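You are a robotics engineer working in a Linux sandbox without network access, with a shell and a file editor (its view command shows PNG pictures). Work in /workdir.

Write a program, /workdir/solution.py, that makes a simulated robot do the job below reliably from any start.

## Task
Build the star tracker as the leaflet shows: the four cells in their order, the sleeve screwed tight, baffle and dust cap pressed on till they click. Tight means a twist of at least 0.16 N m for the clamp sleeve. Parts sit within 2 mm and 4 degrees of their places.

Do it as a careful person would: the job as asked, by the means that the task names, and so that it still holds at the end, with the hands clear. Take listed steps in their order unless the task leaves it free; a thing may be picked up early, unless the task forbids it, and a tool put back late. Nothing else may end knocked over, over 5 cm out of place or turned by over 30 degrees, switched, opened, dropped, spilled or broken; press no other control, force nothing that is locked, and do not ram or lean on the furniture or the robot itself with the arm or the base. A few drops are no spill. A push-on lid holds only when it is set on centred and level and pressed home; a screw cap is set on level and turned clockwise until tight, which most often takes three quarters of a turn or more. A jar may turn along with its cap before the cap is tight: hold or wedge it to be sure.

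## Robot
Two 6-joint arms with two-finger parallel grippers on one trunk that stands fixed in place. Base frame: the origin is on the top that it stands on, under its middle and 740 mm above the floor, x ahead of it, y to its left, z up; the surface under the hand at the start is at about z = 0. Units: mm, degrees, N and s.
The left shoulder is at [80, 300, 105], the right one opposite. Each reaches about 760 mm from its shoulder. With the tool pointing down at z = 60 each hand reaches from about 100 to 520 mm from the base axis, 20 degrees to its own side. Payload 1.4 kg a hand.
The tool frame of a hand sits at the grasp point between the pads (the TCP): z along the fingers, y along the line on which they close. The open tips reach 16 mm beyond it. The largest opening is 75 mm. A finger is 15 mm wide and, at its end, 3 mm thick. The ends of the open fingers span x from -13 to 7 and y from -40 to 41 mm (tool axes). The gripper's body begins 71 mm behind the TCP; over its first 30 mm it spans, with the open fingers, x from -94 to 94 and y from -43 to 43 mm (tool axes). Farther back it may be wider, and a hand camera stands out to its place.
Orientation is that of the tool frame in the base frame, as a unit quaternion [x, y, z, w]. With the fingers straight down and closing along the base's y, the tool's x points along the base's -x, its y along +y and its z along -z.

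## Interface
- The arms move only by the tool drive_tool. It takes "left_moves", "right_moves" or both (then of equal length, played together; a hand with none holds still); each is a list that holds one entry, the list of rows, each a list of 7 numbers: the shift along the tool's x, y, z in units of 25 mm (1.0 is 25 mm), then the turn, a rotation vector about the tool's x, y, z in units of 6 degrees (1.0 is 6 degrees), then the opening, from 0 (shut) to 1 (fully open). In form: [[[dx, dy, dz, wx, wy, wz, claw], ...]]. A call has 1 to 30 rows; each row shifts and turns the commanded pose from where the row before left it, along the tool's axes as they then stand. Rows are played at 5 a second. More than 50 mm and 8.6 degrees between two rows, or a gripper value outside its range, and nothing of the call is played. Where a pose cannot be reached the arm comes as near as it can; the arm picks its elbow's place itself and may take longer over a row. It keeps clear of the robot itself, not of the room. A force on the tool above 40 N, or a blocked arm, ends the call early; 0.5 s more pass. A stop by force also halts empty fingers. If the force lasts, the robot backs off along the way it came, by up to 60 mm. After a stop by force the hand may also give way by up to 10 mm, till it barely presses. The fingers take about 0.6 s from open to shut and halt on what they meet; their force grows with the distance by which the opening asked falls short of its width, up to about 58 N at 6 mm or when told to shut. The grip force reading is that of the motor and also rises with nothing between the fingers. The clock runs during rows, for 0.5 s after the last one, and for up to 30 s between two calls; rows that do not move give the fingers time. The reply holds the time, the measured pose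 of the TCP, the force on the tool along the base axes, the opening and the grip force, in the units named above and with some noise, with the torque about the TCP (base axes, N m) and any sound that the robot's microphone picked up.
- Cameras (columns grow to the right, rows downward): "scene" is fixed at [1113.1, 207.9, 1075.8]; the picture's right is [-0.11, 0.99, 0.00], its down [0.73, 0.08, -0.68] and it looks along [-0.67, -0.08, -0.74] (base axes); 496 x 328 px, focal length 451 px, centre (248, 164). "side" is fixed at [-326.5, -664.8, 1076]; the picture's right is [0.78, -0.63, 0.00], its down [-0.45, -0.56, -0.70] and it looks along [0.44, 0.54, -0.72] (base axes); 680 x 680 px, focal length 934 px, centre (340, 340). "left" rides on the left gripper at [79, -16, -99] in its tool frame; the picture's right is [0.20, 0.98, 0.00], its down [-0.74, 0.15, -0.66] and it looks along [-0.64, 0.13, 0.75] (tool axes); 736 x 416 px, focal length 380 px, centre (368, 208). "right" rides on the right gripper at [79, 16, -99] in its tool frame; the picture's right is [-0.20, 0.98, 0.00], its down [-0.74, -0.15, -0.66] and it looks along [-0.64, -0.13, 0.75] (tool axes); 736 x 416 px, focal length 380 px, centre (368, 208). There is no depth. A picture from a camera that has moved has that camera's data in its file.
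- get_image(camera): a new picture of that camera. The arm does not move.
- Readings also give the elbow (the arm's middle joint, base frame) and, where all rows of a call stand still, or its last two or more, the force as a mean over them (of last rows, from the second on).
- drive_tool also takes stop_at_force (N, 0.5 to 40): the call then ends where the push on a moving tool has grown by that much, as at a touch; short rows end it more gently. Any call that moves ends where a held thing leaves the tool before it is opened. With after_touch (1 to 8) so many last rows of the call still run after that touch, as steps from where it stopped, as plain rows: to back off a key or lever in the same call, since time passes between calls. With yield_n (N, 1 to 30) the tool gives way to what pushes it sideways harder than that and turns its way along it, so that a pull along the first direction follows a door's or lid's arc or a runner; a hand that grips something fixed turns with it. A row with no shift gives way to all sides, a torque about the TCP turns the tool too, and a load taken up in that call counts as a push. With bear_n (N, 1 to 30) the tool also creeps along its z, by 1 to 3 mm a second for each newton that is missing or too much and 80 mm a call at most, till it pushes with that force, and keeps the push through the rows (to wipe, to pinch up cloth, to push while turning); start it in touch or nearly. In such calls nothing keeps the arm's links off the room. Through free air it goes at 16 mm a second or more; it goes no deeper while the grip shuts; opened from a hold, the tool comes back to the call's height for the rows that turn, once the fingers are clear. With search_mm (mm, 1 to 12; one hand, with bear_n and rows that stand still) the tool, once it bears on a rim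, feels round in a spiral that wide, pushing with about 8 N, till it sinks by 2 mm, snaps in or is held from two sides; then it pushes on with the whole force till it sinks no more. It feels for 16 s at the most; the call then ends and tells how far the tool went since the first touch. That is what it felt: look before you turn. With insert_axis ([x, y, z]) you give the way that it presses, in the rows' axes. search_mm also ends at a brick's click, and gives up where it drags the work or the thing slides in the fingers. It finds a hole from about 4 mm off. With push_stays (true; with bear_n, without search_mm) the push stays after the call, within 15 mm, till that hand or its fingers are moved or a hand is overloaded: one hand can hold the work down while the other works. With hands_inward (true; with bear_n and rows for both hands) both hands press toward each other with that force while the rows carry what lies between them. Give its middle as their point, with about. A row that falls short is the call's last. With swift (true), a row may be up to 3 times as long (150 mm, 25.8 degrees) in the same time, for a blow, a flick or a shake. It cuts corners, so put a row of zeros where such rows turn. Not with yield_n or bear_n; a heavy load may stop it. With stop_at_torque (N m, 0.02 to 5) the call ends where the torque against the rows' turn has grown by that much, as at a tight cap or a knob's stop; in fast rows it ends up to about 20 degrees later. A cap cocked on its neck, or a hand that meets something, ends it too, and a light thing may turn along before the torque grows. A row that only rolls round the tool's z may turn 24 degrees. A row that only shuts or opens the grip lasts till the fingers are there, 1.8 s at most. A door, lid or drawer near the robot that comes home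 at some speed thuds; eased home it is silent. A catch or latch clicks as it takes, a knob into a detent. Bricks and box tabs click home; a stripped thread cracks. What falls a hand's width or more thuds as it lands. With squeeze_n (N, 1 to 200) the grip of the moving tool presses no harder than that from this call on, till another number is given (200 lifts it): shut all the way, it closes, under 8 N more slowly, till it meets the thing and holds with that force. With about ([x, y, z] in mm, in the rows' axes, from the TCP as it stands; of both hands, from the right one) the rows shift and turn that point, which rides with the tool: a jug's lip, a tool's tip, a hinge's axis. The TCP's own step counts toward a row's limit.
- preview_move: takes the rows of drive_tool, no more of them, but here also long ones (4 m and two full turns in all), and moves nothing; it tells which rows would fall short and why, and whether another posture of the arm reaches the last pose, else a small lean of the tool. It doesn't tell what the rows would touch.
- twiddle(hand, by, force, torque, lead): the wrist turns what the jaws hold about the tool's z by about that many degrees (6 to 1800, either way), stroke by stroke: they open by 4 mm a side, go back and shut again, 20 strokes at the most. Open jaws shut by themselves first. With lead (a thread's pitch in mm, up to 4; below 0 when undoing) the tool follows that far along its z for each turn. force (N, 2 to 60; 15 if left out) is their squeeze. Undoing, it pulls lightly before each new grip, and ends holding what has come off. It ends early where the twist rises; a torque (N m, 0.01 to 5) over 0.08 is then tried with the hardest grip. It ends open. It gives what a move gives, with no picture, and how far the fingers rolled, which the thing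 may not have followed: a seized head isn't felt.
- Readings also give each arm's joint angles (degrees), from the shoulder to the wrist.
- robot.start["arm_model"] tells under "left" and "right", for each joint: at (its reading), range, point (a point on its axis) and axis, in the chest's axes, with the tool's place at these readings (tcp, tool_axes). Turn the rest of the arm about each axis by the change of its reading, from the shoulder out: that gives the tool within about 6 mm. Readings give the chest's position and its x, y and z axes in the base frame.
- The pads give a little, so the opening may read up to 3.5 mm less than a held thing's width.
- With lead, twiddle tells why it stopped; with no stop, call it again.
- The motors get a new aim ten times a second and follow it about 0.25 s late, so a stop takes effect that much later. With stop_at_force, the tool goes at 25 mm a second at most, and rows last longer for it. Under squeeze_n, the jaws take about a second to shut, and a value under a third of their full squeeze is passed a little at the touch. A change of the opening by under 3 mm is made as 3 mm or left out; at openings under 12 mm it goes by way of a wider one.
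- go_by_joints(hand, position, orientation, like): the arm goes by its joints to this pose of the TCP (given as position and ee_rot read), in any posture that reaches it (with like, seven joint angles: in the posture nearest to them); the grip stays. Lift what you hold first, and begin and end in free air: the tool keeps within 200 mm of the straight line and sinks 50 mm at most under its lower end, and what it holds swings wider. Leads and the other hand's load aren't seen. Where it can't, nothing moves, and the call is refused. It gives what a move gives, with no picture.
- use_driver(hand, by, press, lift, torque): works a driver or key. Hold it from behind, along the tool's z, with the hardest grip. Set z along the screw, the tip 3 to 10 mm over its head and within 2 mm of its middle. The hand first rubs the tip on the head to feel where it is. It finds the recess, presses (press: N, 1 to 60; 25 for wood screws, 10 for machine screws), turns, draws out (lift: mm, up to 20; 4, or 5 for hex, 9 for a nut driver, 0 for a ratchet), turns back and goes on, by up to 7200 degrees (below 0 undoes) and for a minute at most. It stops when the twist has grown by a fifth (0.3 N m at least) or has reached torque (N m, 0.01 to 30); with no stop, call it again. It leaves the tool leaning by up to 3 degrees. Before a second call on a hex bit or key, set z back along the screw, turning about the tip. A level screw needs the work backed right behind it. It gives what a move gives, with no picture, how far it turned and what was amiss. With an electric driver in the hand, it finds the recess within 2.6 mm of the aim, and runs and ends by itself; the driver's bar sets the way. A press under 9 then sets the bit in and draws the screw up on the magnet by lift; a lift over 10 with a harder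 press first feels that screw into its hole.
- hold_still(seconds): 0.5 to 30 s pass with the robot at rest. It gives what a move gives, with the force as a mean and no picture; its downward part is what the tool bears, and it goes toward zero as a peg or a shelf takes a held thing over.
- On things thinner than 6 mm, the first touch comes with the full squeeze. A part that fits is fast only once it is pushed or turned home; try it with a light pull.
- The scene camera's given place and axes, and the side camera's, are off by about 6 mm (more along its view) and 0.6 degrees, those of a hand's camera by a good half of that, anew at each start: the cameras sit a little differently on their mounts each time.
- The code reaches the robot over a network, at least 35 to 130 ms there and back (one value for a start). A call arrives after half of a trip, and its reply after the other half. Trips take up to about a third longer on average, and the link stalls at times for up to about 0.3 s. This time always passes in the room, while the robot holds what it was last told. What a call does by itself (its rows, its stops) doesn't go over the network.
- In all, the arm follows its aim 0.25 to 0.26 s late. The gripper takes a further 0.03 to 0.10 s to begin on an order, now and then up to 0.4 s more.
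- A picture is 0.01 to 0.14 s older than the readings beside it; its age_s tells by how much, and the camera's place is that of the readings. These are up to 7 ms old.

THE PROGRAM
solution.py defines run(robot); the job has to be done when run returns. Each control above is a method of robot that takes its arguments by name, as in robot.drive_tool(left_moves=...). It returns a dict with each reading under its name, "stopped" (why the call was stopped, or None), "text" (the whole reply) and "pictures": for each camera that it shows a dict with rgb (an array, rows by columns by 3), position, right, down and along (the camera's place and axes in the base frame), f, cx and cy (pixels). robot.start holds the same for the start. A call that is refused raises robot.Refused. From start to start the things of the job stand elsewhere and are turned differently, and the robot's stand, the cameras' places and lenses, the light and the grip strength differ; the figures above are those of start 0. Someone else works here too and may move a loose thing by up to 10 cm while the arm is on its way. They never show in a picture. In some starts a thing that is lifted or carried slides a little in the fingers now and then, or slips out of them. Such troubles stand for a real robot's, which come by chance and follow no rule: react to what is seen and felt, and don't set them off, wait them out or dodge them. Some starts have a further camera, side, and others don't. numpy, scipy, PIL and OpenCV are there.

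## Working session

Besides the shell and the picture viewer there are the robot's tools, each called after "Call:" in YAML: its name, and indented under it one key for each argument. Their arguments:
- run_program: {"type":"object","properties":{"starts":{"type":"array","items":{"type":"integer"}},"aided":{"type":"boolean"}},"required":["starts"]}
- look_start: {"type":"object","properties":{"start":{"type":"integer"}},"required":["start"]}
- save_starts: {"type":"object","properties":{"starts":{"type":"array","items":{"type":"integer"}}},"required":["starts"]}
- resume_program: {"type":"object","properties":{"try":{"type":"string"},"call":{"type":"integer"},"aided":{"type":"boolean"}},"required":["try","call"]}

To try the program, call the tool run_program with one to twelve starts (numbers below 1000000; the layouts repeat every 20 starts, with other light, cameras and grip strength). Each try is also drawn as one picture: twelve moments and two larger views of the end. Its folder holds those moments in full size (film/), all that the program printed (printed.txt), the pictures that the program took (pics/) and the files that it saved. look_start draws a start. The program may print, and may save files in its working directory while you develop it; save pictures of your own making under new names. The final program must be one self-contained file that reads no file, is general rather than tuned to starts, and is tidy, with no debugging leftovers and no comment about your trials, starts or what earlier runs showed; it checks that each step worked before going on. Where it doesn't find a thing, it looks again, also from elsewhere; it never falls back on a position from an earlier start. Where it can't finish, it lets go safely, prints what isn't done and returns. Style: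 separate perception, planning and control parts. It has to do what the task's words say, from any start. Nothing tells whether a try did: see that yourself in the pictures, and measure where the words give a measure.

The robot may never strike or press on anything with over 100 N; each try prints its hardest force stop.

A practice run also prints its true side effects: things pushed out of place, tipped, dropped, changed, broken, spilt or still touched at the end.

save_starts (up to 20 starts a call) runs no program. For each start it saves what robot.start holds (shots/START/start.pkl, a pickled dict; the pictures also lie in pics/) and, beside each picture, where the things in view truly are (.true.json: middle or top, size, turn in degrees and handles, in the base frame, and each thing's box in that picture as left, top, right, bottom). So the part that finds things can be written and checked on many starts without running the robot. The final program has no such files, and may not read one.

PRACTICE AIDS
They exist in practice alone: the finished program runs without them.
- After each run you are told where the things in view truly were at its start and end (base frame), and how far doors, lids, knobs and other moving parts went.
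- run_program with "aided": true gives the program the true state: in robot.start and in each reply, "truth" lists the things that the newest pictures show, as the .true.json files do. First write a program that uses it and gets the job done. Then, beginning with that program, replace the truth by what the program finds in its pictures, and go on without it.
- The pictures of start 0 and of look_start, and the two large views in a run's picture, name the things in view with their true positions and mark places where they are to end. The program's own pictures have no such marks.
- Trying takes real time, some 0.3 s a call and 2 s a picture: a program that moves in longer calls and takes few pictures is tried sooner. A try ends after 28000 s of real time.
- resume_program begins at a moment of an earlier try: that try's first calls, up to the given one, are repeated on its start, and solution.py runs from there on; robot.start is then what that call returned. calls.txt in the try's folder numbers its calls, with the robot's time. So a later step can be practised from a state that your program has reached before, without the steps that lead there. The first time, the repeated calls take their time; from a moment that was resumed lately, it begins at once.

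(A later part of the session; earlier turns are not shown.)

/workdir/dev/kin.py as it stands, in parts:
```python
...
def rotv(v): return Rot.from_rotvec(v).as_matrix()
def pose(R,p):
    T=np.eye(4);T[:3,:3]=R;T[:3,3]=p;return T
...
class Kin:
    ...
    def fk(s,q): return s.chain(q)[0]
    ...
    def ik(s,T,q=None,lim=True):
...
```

```bash
cd /workdir; cat > dev/lib.py <<'E'
import sys,pickle,numpy as np
sys.path.insert(0,'/workdir/dev')
from kin import *
DOWN=np.diag([-1.,1,-1])
def Rz(d): return rotv([0,0,np.radians(d)])
def Ry(d): return rotv([0,np.radians(d),0])
def Rx(d): return rotv([np.radians(d),0,0])
def tool(p,az=0,tilt=0,roll=0): return pose(Rz(az)@Ry(-tilt)@DOWN@Rz(roll),p)
class Log:
    """wraps robot, logs all calls"""
    def __init__(s,robot):
        s._r=robot;s.start=robot.start;s.Refused=robot.Refused;s.log=[('start',{},robot.start)];s.last=robot.start;s.tag=None
    def __getattr__(s,n):
        f=getattr(s._r,n)
        def g(**k):
            r=f(**k);r['tag']=s.tag;s.log.append((n,k,r))
            if 'left_position' in r:s.last=r
            return r
        return g
    def save(s): pickle.dump(s.log,open('log.pkl','wb'))
class Arm:
    def __init__(s,robot,side):
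        s.r=robot;s.side=side;s.kin=Kin(robot.start['arm_model'][side]) if 'arm_model' in robot.start else Kin(pickle.load(open('/workdir/shots/8/start.pkl','rb'))['arm_model'][side]);s.claw=1.
        s.cmd=s.meas();s.base=np.array([60,300 if side=='left' else -300,0.])
    def meas(s): r=s.r.last;return pose(Rot.from_quat(r[s.side+'_ee_rot']).as_matrix(),r[s.side+'_position'])
    def q(s): return np.array(s.r.last[s.side+'_joint angles'])[J]
    def az(s,p): return np.degrees(np.arctan2(p[1]-s.base[1],p[0]-s.base[0]))
    def rows(s,Ts):
        out=[]
        for T in Ts:
            D=np.linalg.inv(s.cmd)@T
            out.append([*(D[:3,3]/25),*(np.degrees(Rot.from_matrix(D[:3,:3]).as_rotvec())/6),s.claw]);s.cmd=T
        return [[float(x) for x in r] for r in out]
    def play(s,Ts,**k):
        for i in range(0,len(Ts),30): r=s.r.drive_tool(**{s.side+'_moves':[s.rows(Ts[i:i+30])]},**k)
        return r
    def line(s,T,mm=30,deg=7,**k):
        A=s.cmd;w=Rot.from_matrix(A[:3,:3].T@T[:3,:3]).as_rotvec();d=T[:3,3]-A[:3,3]
        n=int(max(1,np.ceil(np.linalg.norm(d)/mm),np.ceil(np.degrees(np.linalg.norm(w))/deg)))
        return s.play([pose(A[:3,:3]@rotv(w*i/n),A[:3,3]+d*i/n) for i in range(1,n+1)],**k)
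    def joint(s,T):
        q0,_=s.kin.ik(s.cmd,s.q());q1,e=s.kin.ik(T,q0)
        if e>0.5: print('unreach',T[:3,3],e)
        for n in range(1,200):
            Ts=[s.cmd]+[s.kin.fk(q0+(q1-q0)*i/n) for i in range(1,n+1)]
            if all(np.linalg.norm(a[:3,3]-b[:3,3])<35 and Rot.from_matrix(a[:3,:3].T@b[:3,:3]).magnitude()<np.radians(8) for a,b in zip(Ts,Ts[1:])):break
        return s.play(Ts[1:])
    def hold(s,n=1,**k): return s.play([s.cmd]*n,**k)
    def grip(s,c,n=1,**k): s.claw=c;return s.hold(n,**k)
    def pic(s): return s.r.get_image(camera=s.side)['pictures'][s.side]
    def err(s):
        D=np.linalg.inv(s.cmd)@s.meas()
        return (s.meas()[:3,3]-s.cmd[:3,3]).round(1),np.degrees(Rot.from_matrix(D[:3,:3]).as_rotvec()).round(1)
E
cat > solution.py <<'E'
import sys;sys.path.insert(0,'/workdir/dev')
from lib import *
def run(robot):
    R=Log(robot)
    try:
        L=Arm(R,'left');Rr=Arm(R,'right')
        B=np.array([280,12,0.])
        for A in (L,Rr):
            sg=1 if A is L else -1
            A.cmd=tool([400,300*sg,122])
            for az in (30,0,-30,-60,-90):
                az*=sg
                A.joint(tool(A.base+Rz(az)@[170,0,160],az));A.hold();R.tag='survey';A.pic()
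            az=A.az(B)
            for back,z,tilt,roll in [(100,160,0,0),(60,140,0,0),(30,130,0,0),(0,120,0,0),(0,90,0,0),(0,90,0,45),(0,90,0,90),(0,90,0,-45),(0,90,0,-90),(0,90,20,0),(0,90,40,0),(0,180,20,0)]:
                A.joint(tool(B+Rz(az)@[-back,0,z],az,tilt,roll));A.hold();R.tag=('base',back,z,tilt,roll);A.pic();print(A.err())
            A.joint(tool(A.base+[200,0,160],0))
    finally: R.save()
E
```

```text
(no output)
```

Call:
run_program:
  starts: [8]
  aided: true

```text
start 8: the program ran to its end; ended at 92 s after 104 calls; force stops 0; side effects: none; picture: runs/004_start8/film.png
truly, at the start (base frame, mm): filter cell middle [157.0, -86.0, 9.0], turned -26.0 degrees; thick lens cell middle [305.0, 164.0, 13.0], turned 146.0 degrees; aperture cell middle [67.0, 104.0, 8.0], turned 106.0 degrees; thin lens cell middle [227.0, 153.0, 10.0], turned 166.0 degrees; clamp sleeve middle [437.0, -13.0, 28.0], turned 167.0 degrees; light baffle middle [342.0, -121.0, 28.0], turned -145.0 degrees; dust cap middle [254.0, 371.0, 12.0], turned -12.0 degrees; leaflet middle [608.0, -14.0, 133.0], turned -91.0 degrees
truly, at the end (base frame, mm): filter cell middle [157.0, -86.0, 9.0], turned -26.0 degrees; thick lens cell middle [305.0, 164.0, 13.0], turned 146.0 degrees; aperture cell middle [67.0, 104.0, 8.0], turned 106.0 degrees; thin lens cell middle [227.0, 153.0, 10.0], turned 166.0 degrees; clamp sleeve middle [437.0, -13.0, 28.0], turned 167.0 degrees; light baffle middle [342.0, -121.0, 28.0], turned -145.0 degrees; dust cap middle [254.0, 371.0, 12.0], turned -12.0 degrees; leaflet middle [608.0, -14.0, 133.0], turned -91.0 degrees
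(array([ -0.2, -10. ,  -3.5]), array([ 0.7, -1.7, -0.2]))
(array([-5.8, -3. , -0.7]), array([ 0.6,  0.4, -0.3]))
(array([-4. , -6. ,  0.4]), array([ 0.6, -0.4, -0.3]))
(array([ -0.8, -10.6,   0.6]), array([ 0.6, -1.8, -0.3]))
(array([ -0.8, -10.9,   7.3]), array([ 0.7, -1.4, -0.3]))
(array([ 2.4, -6.6, -9.7]), array([ 1.1,  0.3, -1.5]))
(array([ 3. , -5.7, -7.8]), array([ 0.9, -0.5, -1.9]))
(array([ -0.1, -11.9,   2.6]), array([ 2. , -1.4,  0.9]))
(array([-2.1, -9.3, -8.3]), array([-0.9,  0.8,  0.9]))
(array([ 1.6, -7.9, -7.3]), array([ 0.4,  1. , -1.8]))
(array([ 1.7, -8.1, -6.7]), array([ 0.3,  0.8, -1.7]))
(array([ 0.5, -7.5,  0.4]), array([ 0.6, -2.3, -1.3]))
(array([0.5, 6.6, 8.1]), array([-1.2, -1.7,  0.8]))
(array([-4.3,  2.3, 10. ]), array([-1.2,  0.1,  0.7]))
(array([-1.8,  6.8,  9.4]), array([-1.2, -0.9,  0.8]))
(array([-0.7,  9.6,  8.7]), array([-1.2, -2.2,  0.7]))
(array([-1.6,  8.2, 12.6]), array([-1.2, -0.7,  0.7]))
(array([-2.7,  7.8, -1.7]), array([ 0.2,  2.1, -0.6]))
(array([-3. ,  7.7, -1.4]), array([ 1.7,  1.5, -0.7]))
(array([ 2. ,  8.2, 10.8]), array([ 0.5, -2.6,  1.1]))
(array([ 1.3,  4.5, -0.9]), array([-1.5, -1.1,  1.6]))
(array([-3.4,  8.6, -1.5]), array([-1.5,  1.6, -0.2]))
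(array([-1.7,  8.3,  0.6]), array([-1.5,  1.3,  0.2]))
(array([ 0.7,  8.9, 10.2]), array([-0.9, -2.4, -0.2]))
```

```bash
cd /workdir; cat > dev/mont.py <<'E'
import sys,pickle,numpy as np,cv2
from PIL import Image
def pics(run):
    log=pickle.load(open(f'/workdir/runs/{run}/log.pkl','rb'));out=[];last=None
    for i,(n,k,r) in enumerate(log):
        if 'left_position' in r:last=r
        if n=='get_image':
            for c,p in r['pictures'].items(): out.append(dict(p,cam=c,read=last,truth=r.get('truth'),tag=r.get('tag'),i=i))
    return out
def mont(ims,cols,scale=1,fn='/workdir/dev/v/a.png',labels=None):
    h=int(max(i.shape[0] for i in ims)*scale);w=int(max(i.shape[1] for i in ims)*scale)
    o=np.zeros((h*((len(ims)+cols-1)//cols),w*cols,3),np.uint8)
    for i,im in enumerate(ims):
        im=cv2.resize(im,None,fx=scale,fy=scale,interpolation=cv2.INTER_AREA if scale<1 else cv2.INTER_CUBIC)[:h,:w].copy()
        if labels: cv2.putText(im,str(labels[i]),(3,12),0,0.45,(255,255,0),1)
        o[i//cols*h:i//cols*h+im.shape[0],i%cols*w:i%cols*w+im.shape[1]]=im
    Image.fromarray(o).save(fn)
if __name__=='__main__':
    import glob
    run=glob.glob(f'/workdir/runs/{sys.argv[1]}*')[0].split('/')[-1]
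    P=pics(run);idx=eval(sys.argv[2]) if sys.argv[2]!='all' else range(len(P));idx=[i for i in idx if i<len(P)]
    mont([P[i]['rgb'] for i in idx],int(sys.argv[3]),float(sys.argv[4]),labels=[f"{i} {P[i]['tag']}" for i in idx])
E
python3 dev/mont.py 004 "range(17)" 3 0.7
```

```text
(no output)
```

View /workdir/dev/v/a.png

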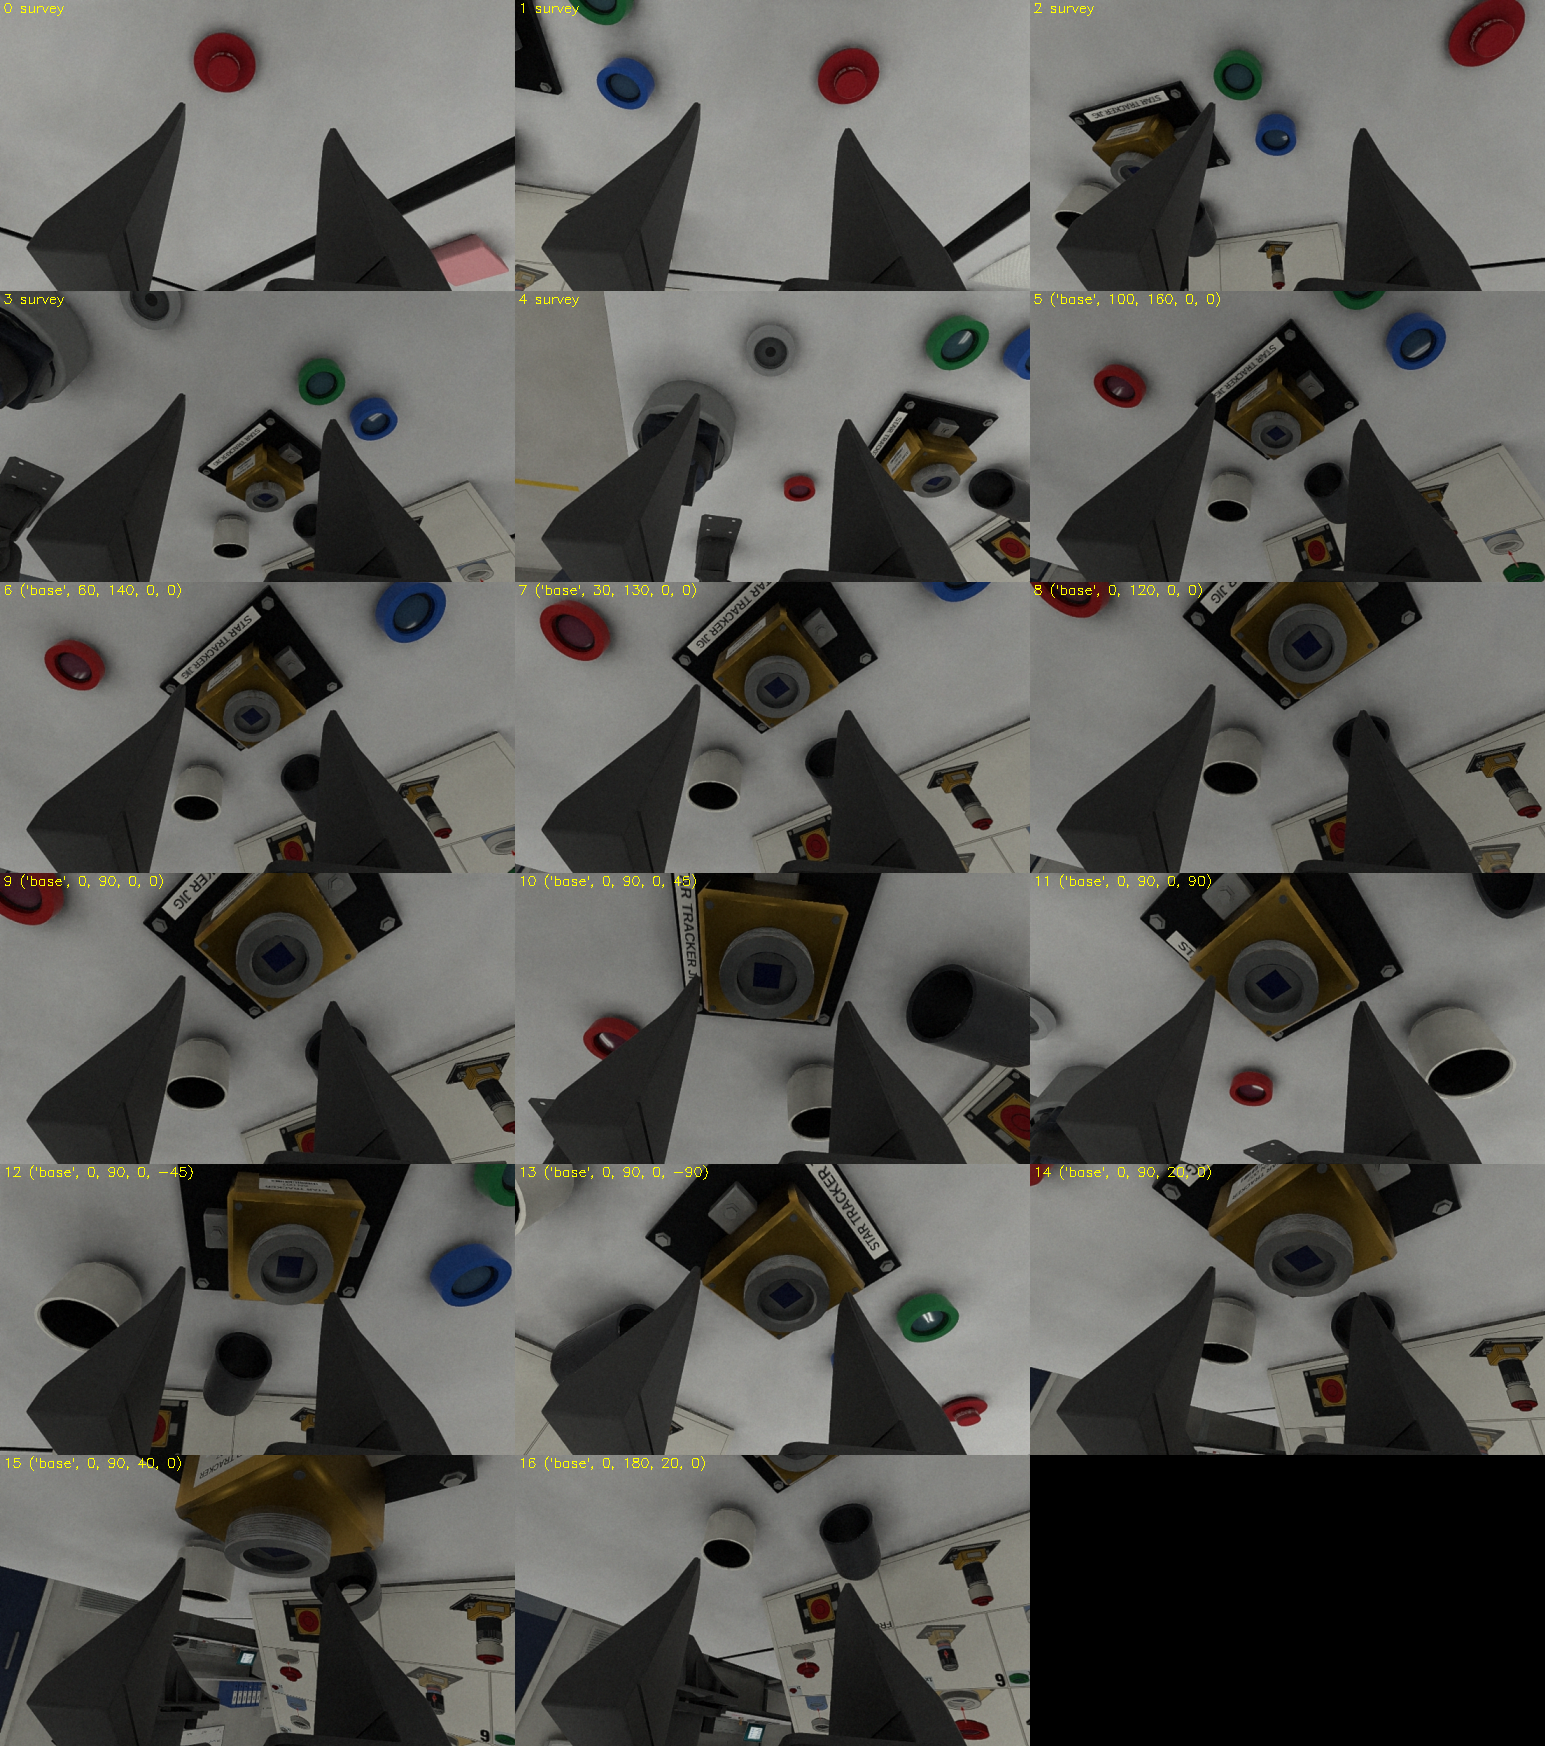

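```bash
cd /workdir; cat > dev/t3.py <<'E'
import sys;sys.path.insert(0,'dev')
from mont import *
P=pics('004_start8')
def c(i,x,y,w=260,h=220): 
    im=P[i]['rgb'][max(0,y-h//2):y+h//2,max(0,x-w//2):x+w//2]
    return (255*(im/255.)**0.55).astype(np.uint8)[::-1,::-1]
mont([c(10,365,130),c(15,380,110),c(14,390,110),c(11,620,270,200,180),c(10,640,210,200,180),c(2,640,60,160,140)],3,2.2)
E
python3 dev/t3.py
```

```text
(no output)
```

View /workdir/dev/v/a.png

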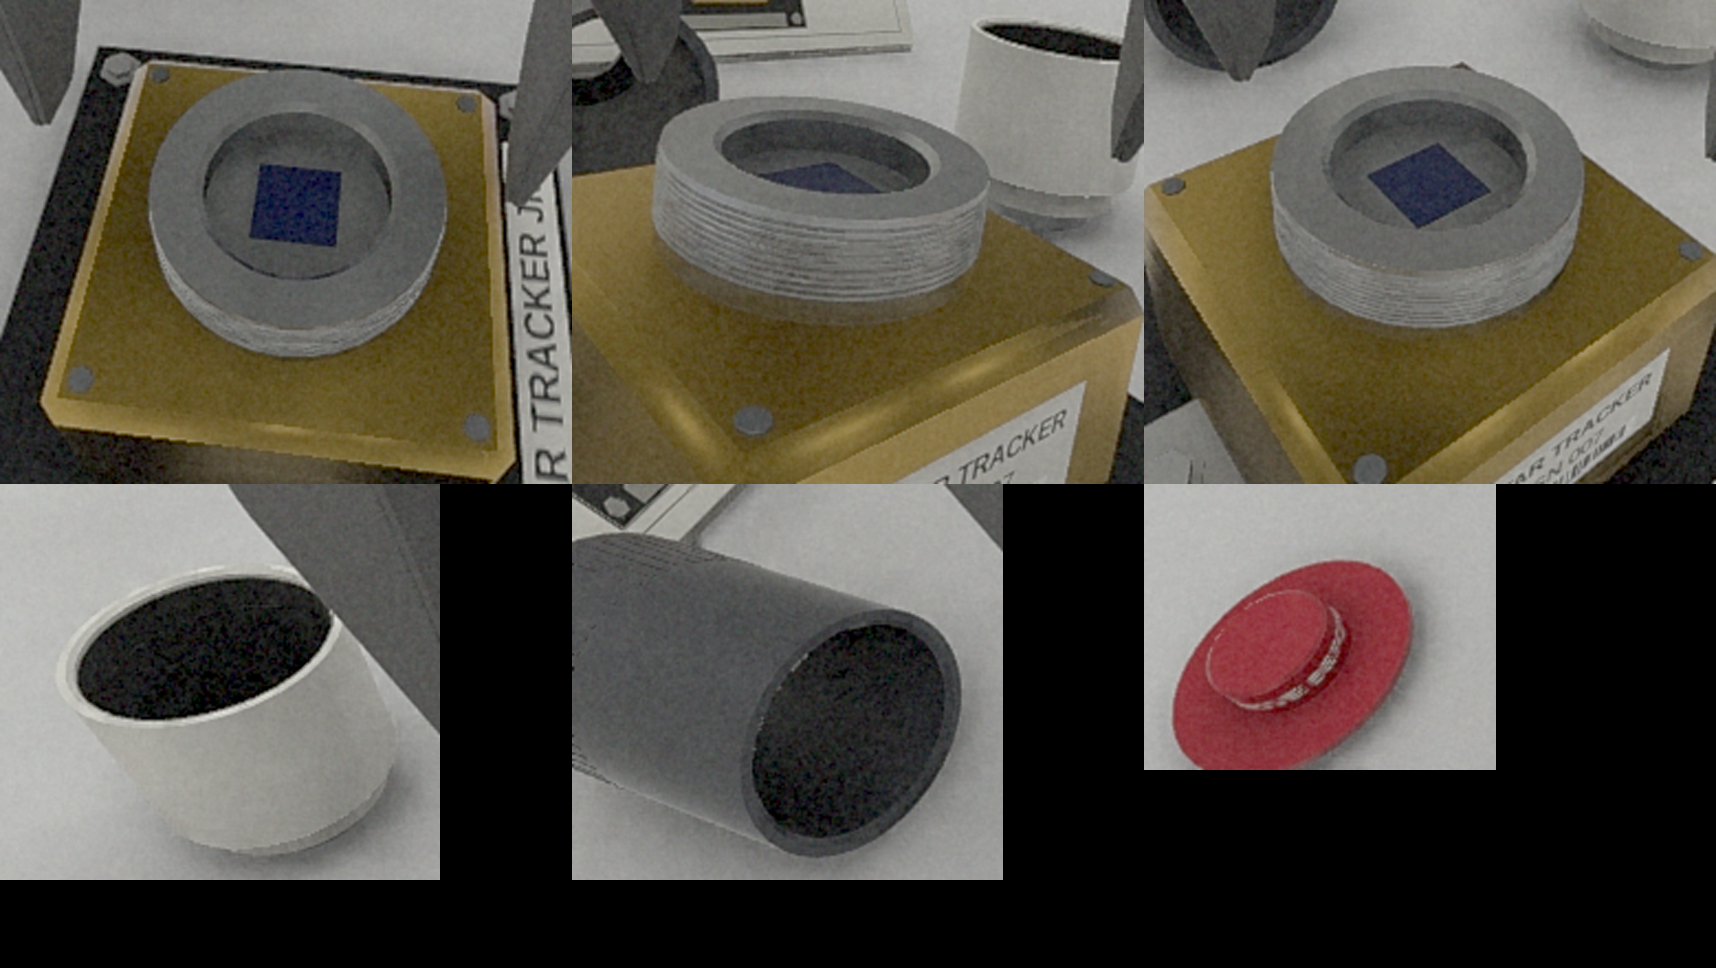

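```bash
cd /workdir; cat > dev/geo.py <<'E'
import sys;sys.path.insert(0,'/workdir/dev')
from kin import *
from mont import *
from lib import Rz,Ry,Rx,tool
import cv2
inv=np.linalg.inv
def camT(p):
    u,_,vt=np.linalg.svd(np.c_[p['right'],p['down'],p['along']]);return pose(u@vt,p['position'])
def toolT(r,side): return pose(Rot.from_quat(r[side+'_ee_rot']).as_matrix(),r[side+'_position'])
def ap(T,P): return P@T[:3,:3].T+T[:3,3]
def proj(p,C,P):
    q=(P-C[:3,3])@C[:3,:3];z=np.maximum(q[...,2:],1);return q[...,:2]/z*p['f']+[p['cx']-.5,p['cy']-.5]
def back(p,C,uv,z):
    uv=np.array(uv,float);d=np.concatenate([(uv-[p['cx']-.5,p['cy']-.5])/p['f'],np.ones(uv.shape[:-1]+(1,))],-1)@C[:3,:3].T
    return C[:3,3]+d*((z-C[2,3])/d[...,2:])
def circ(r,z,n=72):
    t=np.linspace(0,2*np.pi,n,endpoint=False);return np.c_[r*np.cos(t),r*np.sin(t),t*0+z]
def gam(im): return (255*(im/255.)**0.6).astype(np.uint8)
def blobs(im):
    h=cv2.cvtColor(cv2.GaussianBlur(im,(0,0),1),cv2.COLOR_RGB2HSV);H,S,V=h[...,0],h[...,1],h[...,2];out=[]
    for n,m in dict(red=(H<6)|(H>168),green=(H>55)&(H<88),blue=(H>100)&(H<120)).items():
        m=(m&(S>150)&(V>35)).astype(np.uint8)
        cs,_=cv2.findContours(m,cv2.RETR_EXTERNAL,cv2.CHAIN_APPROX_NONE)
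        for c in cs:
            x,y,w,hh=cv2.boundingRect(c)
            if cv2.contourArea(c)>300 and x>1 and y>1 and x+w<735 and y+hh<415:
                M=cv2.moments(cv2.convexHull(c));out.append((n,np.array([M['m10'],M['m01']])/M['m00'],M['m00']))
    return out
E
cat > dev/t4.py <<'E'
import sys;sys.path.insert(0,'dev')
from geo import *
P=pics('004_start8')
for p in P[:3]+P[17:19]:
    X=inv(toolT(p['read'],p['cam']))@camT(p);print(X[:3].round(3).tolist(),p['f'])
ims=[]
for i,p in enumerate(P):
    C=camT(p);im=gam(p['rgb']).copy()
    for t in p['truth'][:7]:
        if t['tilt']:continue
        for z in t['foot_top_z']:
            uv=proj(p,C,circ(t['size'][0]/2,z)+[*t['centre'][:2],0]);cv2.polylines(im,[uv.round().astype(np.int32)],True,(255,255,0),1)
    ims.append(im)
mont([ims[i] for i in [1,3,4,5,19,20,21,22,23]],3,0.7)
E
python3 dev/t4.py
```

```text
[[0.202, -0.741, -0.641, 78.766], [0.979, 0.152, 0.133, -16.053], [-0.002, -0.655, 0.756, -99.388]] 380.3
[[0.203, -0.739, -0.643, 79.169], [0.979, 0.154, 0.133, -16.062], [0.0, -0.656, 0.755, -99.363]] 380.3
[[0.203, -0.739, -0.643, 79.266], [0.979, 0.155, 0.131, -16.286], [0.002, -0.656, 0.755, -99.524]] 380.3
[[-0.203, -0.74, -0.642, 78.82], [0.979, -0.151, -0.135, 16.901], [0.003, -0.656, 0.755, -99.48]] 380.3
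[[-0.203, -0.74, -0.641, 78.599], [0.979, -0.153, -0.134, 16.891], [0.001, -0.655, 0.755, -99.325]] 380.3
```

View /workdir/dev/v/a.png

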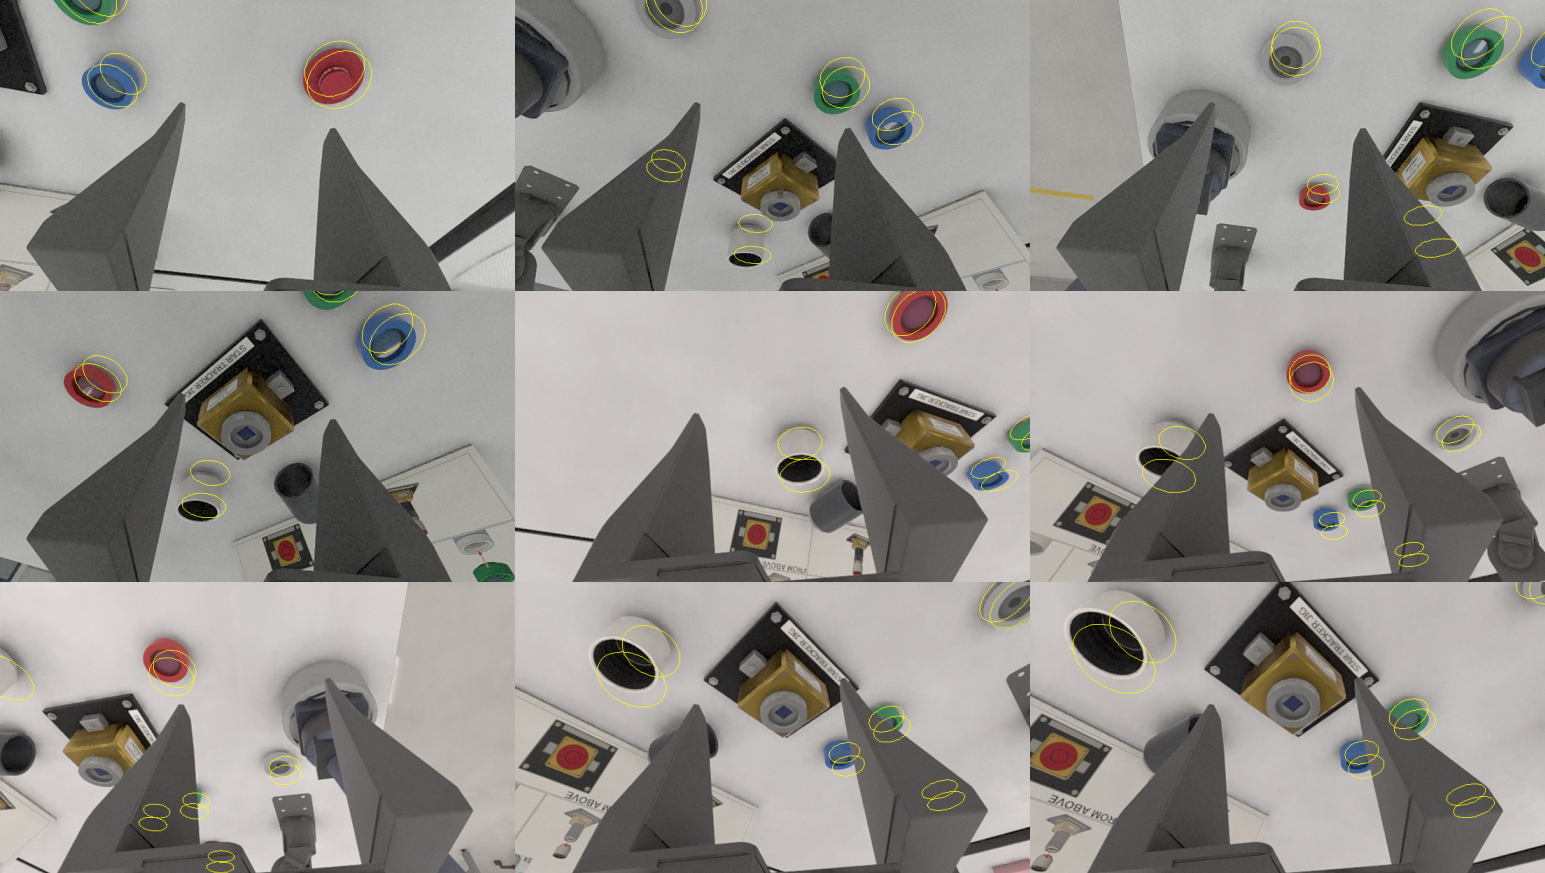

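```bash
cd /workdir; cat > dev/fit.py <<'E'
import sys;sys.path.insert(0,'/workdir/dev')
from geo import *
from scipy.optimize import least_squares
from scipy.ndimage import map_coordinates
class Shape:
    def __init__(s,tubes=(),circles=(),walls=(),segs=(),boxes=()):
        s.tubes,s.circles,s.walls,s.segs,s.boxes=list(tubes),list(circles),list(walls),list(segs),list(boxes)
    def samples(s,eye,n=60):
        P=[];Tn=[];I=[];k=0
        for r,z in s.circles:
            t=np.linspace(0,2*np.pi,n,endpoint=False);P.append(np.c_[r*np.cos(t),r*np.sin(t),t*0+z]);Tn.append(np.c_[-np.sin(t),np.cos(t),t*0]);I.append(np.full(n,k));k+=1
        d=np.hypot(*eye[:2]);a=np.arctan2(eye[1],eye[0])
        for r,z0,z1,m in s.walls:
            for sg in(-1,1):
                b=a+sg*np.arccos(min(1,r/d));z=z0+(z1-z0)*(np.arange(m)+.5)/m
                P.append(np.c_[z*0+r*np.cos(b),z*0+r*np.sin(b),z]);Tn.append(np.tile([0,0,-sg*1.],(m,1)));I.append(np.full(m,k))
            k+=1
        for a,b,m in s.segs:
            a=np.array(a,float);b=np.array(b,float);u=(np.arange(m)+1)/(m+1);P.append(a+u[:,None]*(b-a));Tn.append(np.tile((b-a)/np.linalg.norm(b-a),(m,1)));I.append(np.full(m,k));k+=1
        return np.vstack(P),np.vstack(Tn),np.concatenate(I)
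    def hides(s,eye,P,eps=0.25):
        D=P-eye;L=np.linalg.norm(D,axis=1);D=D/L[:,None];hid=np.zeros(len(P),bool);D=np.where(np.abs(D)<1e-9,1e-9,D)
        a=D[:,0]**2+D[:,1]**2;b=D[:,:2]@eye[:2]
        def cyl(r):
            q=b*b-a*(eye[:2]@eye[:2]-r*r);w=np.sqrt(np.maximum(q,0));return (-b-w)/a,(-b+w)/a
        for ri,ro,z0,z1 in s.tubes:
            ta,tb=(z0+eps-eye[2])/D[:,2],(z1-eps-eye[2])/D[:,2];o0,o1=cyl(ro-eps)
            t0=np.maximum(np.maximum(np.minimum(ta,tb),o0),0);t1=np.minimum(np.minimum(np.maximum(ta,tb),o1),L)
            h=t1>t0
            if ri>0: i0,i1=cyl(ri+eps);h&=(t0<i0)|(t1>i1)
            hid|=h
        for lo,hi in s.boxes:
            ta,tb=(np.array(lo)+eps-eye)/D,(np.array(hi)-eps-eye)/D
            hid|=np.minimum(np.maximum(ta,tb).min(1),L)>np.maximum(np.minimum(ta,tb).max(1),0)
        return hid
def prep(p):
    if 'g' not in p: p['g']=cv2.GaussianBlur(np.sqrt(p['rgb'].astype(np.float32)/255),(0,0),0.6)
    return p['g']
def search(p,uv,tn,W,thr=0.012):
    g=prep(p);nn=np.c_[tn[:,1],-tn[:,0]];s=np.arange(-W-1,W+1.01,0.5)
    pr=0
    for o in(-2,-1,0,1,2):
        X=(uv[:,None]+s[None,:,None]*nn[:,None]+o*tn[:,None]).astype(np.float32);pr=pr+cv2.remap(g,X[...,0],X[...,1],cv2.INTER_LINEAR,borderMode=cv2.BORDER_REPLICATE)/5
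    G=np.sqrt(((pr[:,2:]-pr[:,:-2])**2).mean(-1));s=s[1:-1]
    pk=(G[:,1:-1]>=G[:,:-2])&(G[:,1:-1]>G[:,2:])&(G[:,1:-1]>thr)
    sc=pk*np.sqrt(G[:,1:-1])*np.exp(-.5*(s[1:-1]/(W*.6))**2);j=sc.argmax(1)+1;i=np.arange(len(uv));ok=sc.max(1)>0
    a,b,c=G[i,j-1],G[i,j],G[i,j+1];off=s[j]+0.5*np.clip(0.5*(a-c)/np.minimum(a-2*b+c,-1e-9),-1,1)
    return off,ok,b,nn
def fmask(side):
    m=np.zeros((416,736),np.uint8)
    for poly in ([(255,138),(272,138),(268,190),(222,416),(60,416),(28,352),(60,310),(215,200)],[(466,176),(484,176),(510,215),(610,335),(650,416),(360,416),(370,392),(438,392),(448,225)]):
        cv2.fillPoly(m,[np.array(poly,np.int32)],1)
    m=cv2.dilate(m,np.ones((17,17),np.uint8))
    return m if side=='left' else m[:,::-1]
def visible(p,C,objs,k,mask=None,n=60):
    sh,T=objs[k];P,Tn,I=sh.samples(ap(inv(T),C[:3,3]),n);Pw=ap(T,P);hid=np.zeros(len(P),bool)
    for s2,T2 in objs: Ti=inv(T2);hid|=s2.hides(ap(Ti,C[:3,3]),ap(Ti,Pw))
    uv=proj(p,C,Pw);tn=proj(p,C,ap(T,P+0.1*Tn))-uv;tn/=np.linalg.norm(tn,axis=1)[:,None]+1e-12
    h,w=p['rgb'].shape[:2];ok=~hid&(uv[:,0]>4)&(uv[:,1]>4)&(uv[:,0]<w-5)&(uv[:,1]<h-5)&((Pw-C[:3,3])@C[:3,2]>20)
    if mask is not None: ok&=mask[np.clip(uv[:,1].astype(int),0,h-1),np.clip(uv[:,0].astype(int),0,w-1)]==0
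    return ok,uv,tn,I
def draw(p,C,objs,mask=None,z=1,n=120):
    im=cv2.resize(gam(p['rgb']),None,fx=z,fy=z,interpolation=cv2.INTER_CUBIC)
    for k in range(len(objs)):
        ok,uv,tn,I=visible(p,C,objs,k,mask,n)
        for u in uv[ok]: 
            x,y=((u+.5)*z-.5).round().astype(int);im[y,x]=(255,255,0) if z<3 else (0,255,0)
    return im
def delta(x): return pose(rotv(np.radians(x[3:6])),x[:3])
def ortho(p,C,z,c,half,res,yaw=0):
    u=np.arange(-half,half,res);X,Y=np.meshgrid(u,-u);P=np.stack([X,Y,X*0],-1)@Rz(yaw).T+[c[0],c[1],z];uv=proj(p,C,P).astype(np.float32)
    return cv2.remap(gam(p['rgb']),uv[...,0],uv[...,1],cv2.INTER_CUBIC)
E
cat > dev/t5.py <<'E'
import sys;sys.path.insert(0,'dev')
from fit import *
P=pics('004_start8')
def cell(h): return Shape([(15,22.5,5,h)],[(22.5,h),(22.5,5)],[(22.5,5,h,4)])
SH={'filter cell':cell(17),'thick lens cell':cell(25),'thin lens cell':cell(20),'aperture cell':cell(16),'light baffle':Shape([(25,29,8,56)],[(29,56)],[(29,8,56,8)])}
ims=[]
for i in [5,22,23,6]:
    p=P[i];C=camT(p);objs=[(SH[t['name']],pose(np.eye(3),[*t['centre'][:2],0])) for t in p['truth'] if t['name'] in SH]
    col={'red':'filter cell','blue':'thick lens cell','green':'thin lens cell'};tr={t['name']:np.array(t['centre'])+[0,0,2.5] for t in p['truth']}
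    B=[(tr[col[n]],uv) for n,uv,a in blobs(p['rgb']) if np.linalg.norm(proj(p,C,tr[col[n]])-uv)<30]
    x=least_squares(lambda x:np.r_[np.concatenate([proj(p,C@delta(x),a)-b for a,b in B]),x[:3]/8,x[3:]/3],np.zeros(6)).x;C=C@delta(x)
    m=fmask(p['cam'])
    for W in(10,8,5,3,2):
        D=[]
        for k,(sh,T) in enumerate(objs):
            ok,uv,tn,I=visible(p,C,objs,k,m)
            if ok.sum()<5:continue
            off,g,s,nn=search(p,uv[ok],tn[ok],W,0.03);Pw=ap(T,sh.samples(ap(inv(T),C[:3,3]))[0][ok]);D.append((Pw[g],(uv[ok]+off[:,None]*nn)[g],nn[g]))
        Pw,U,N=[np.vstack(a) for a in zip(*D)]
        r=least_squares(lambda x:((proj(p,C@delta(x),Pw)-U)*N).sum(1),np.zeros(6),loss='cauchy',f_scale=W/4);C=C@delta(r.x)
    E=inv(camT(p))@C;print(i,len(Pw),np.median(np.abs(r.fun)),C[:3,3]-camT(p)[:3,3],np.degrees(Rot.from_matrix(C[:3,:3]@camT(p)[:3,:3].T).as_rotvec()))
    if i in(5,22):
      for z in(6,45,57):
        o=ortho(p,C,z,(280,12),80,1/3.);o[::30,::3]=(0,255,0);o[::3,::30]=(0,255,0);o[240]=o[:,240]=(255,0,0);ims.append(o)
mont(ims,3)
E
python3 dev/t5.py
```

```text
5 221 0.45526297607064103 [-6.60729149  4.44659926 -6.98153213] [ 0.55413781 -1.83020892  0.49595736]
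22 62 0.6191775477265016 [-18.67756922  40.20366265 -10.57266607] [-2.93141394 -5.87948938 -0.43349046]
23 54 0.6110673022438493 [-16.48581533  48.52844346   3.51614093] [-5.14718321 -3.49771201 -2.06525635]
6 168 0.3078560899364526 [-5.23390074  5.80295389 -5.47675282] [ 0.55933367 -1.45513855  0.28809679]
```

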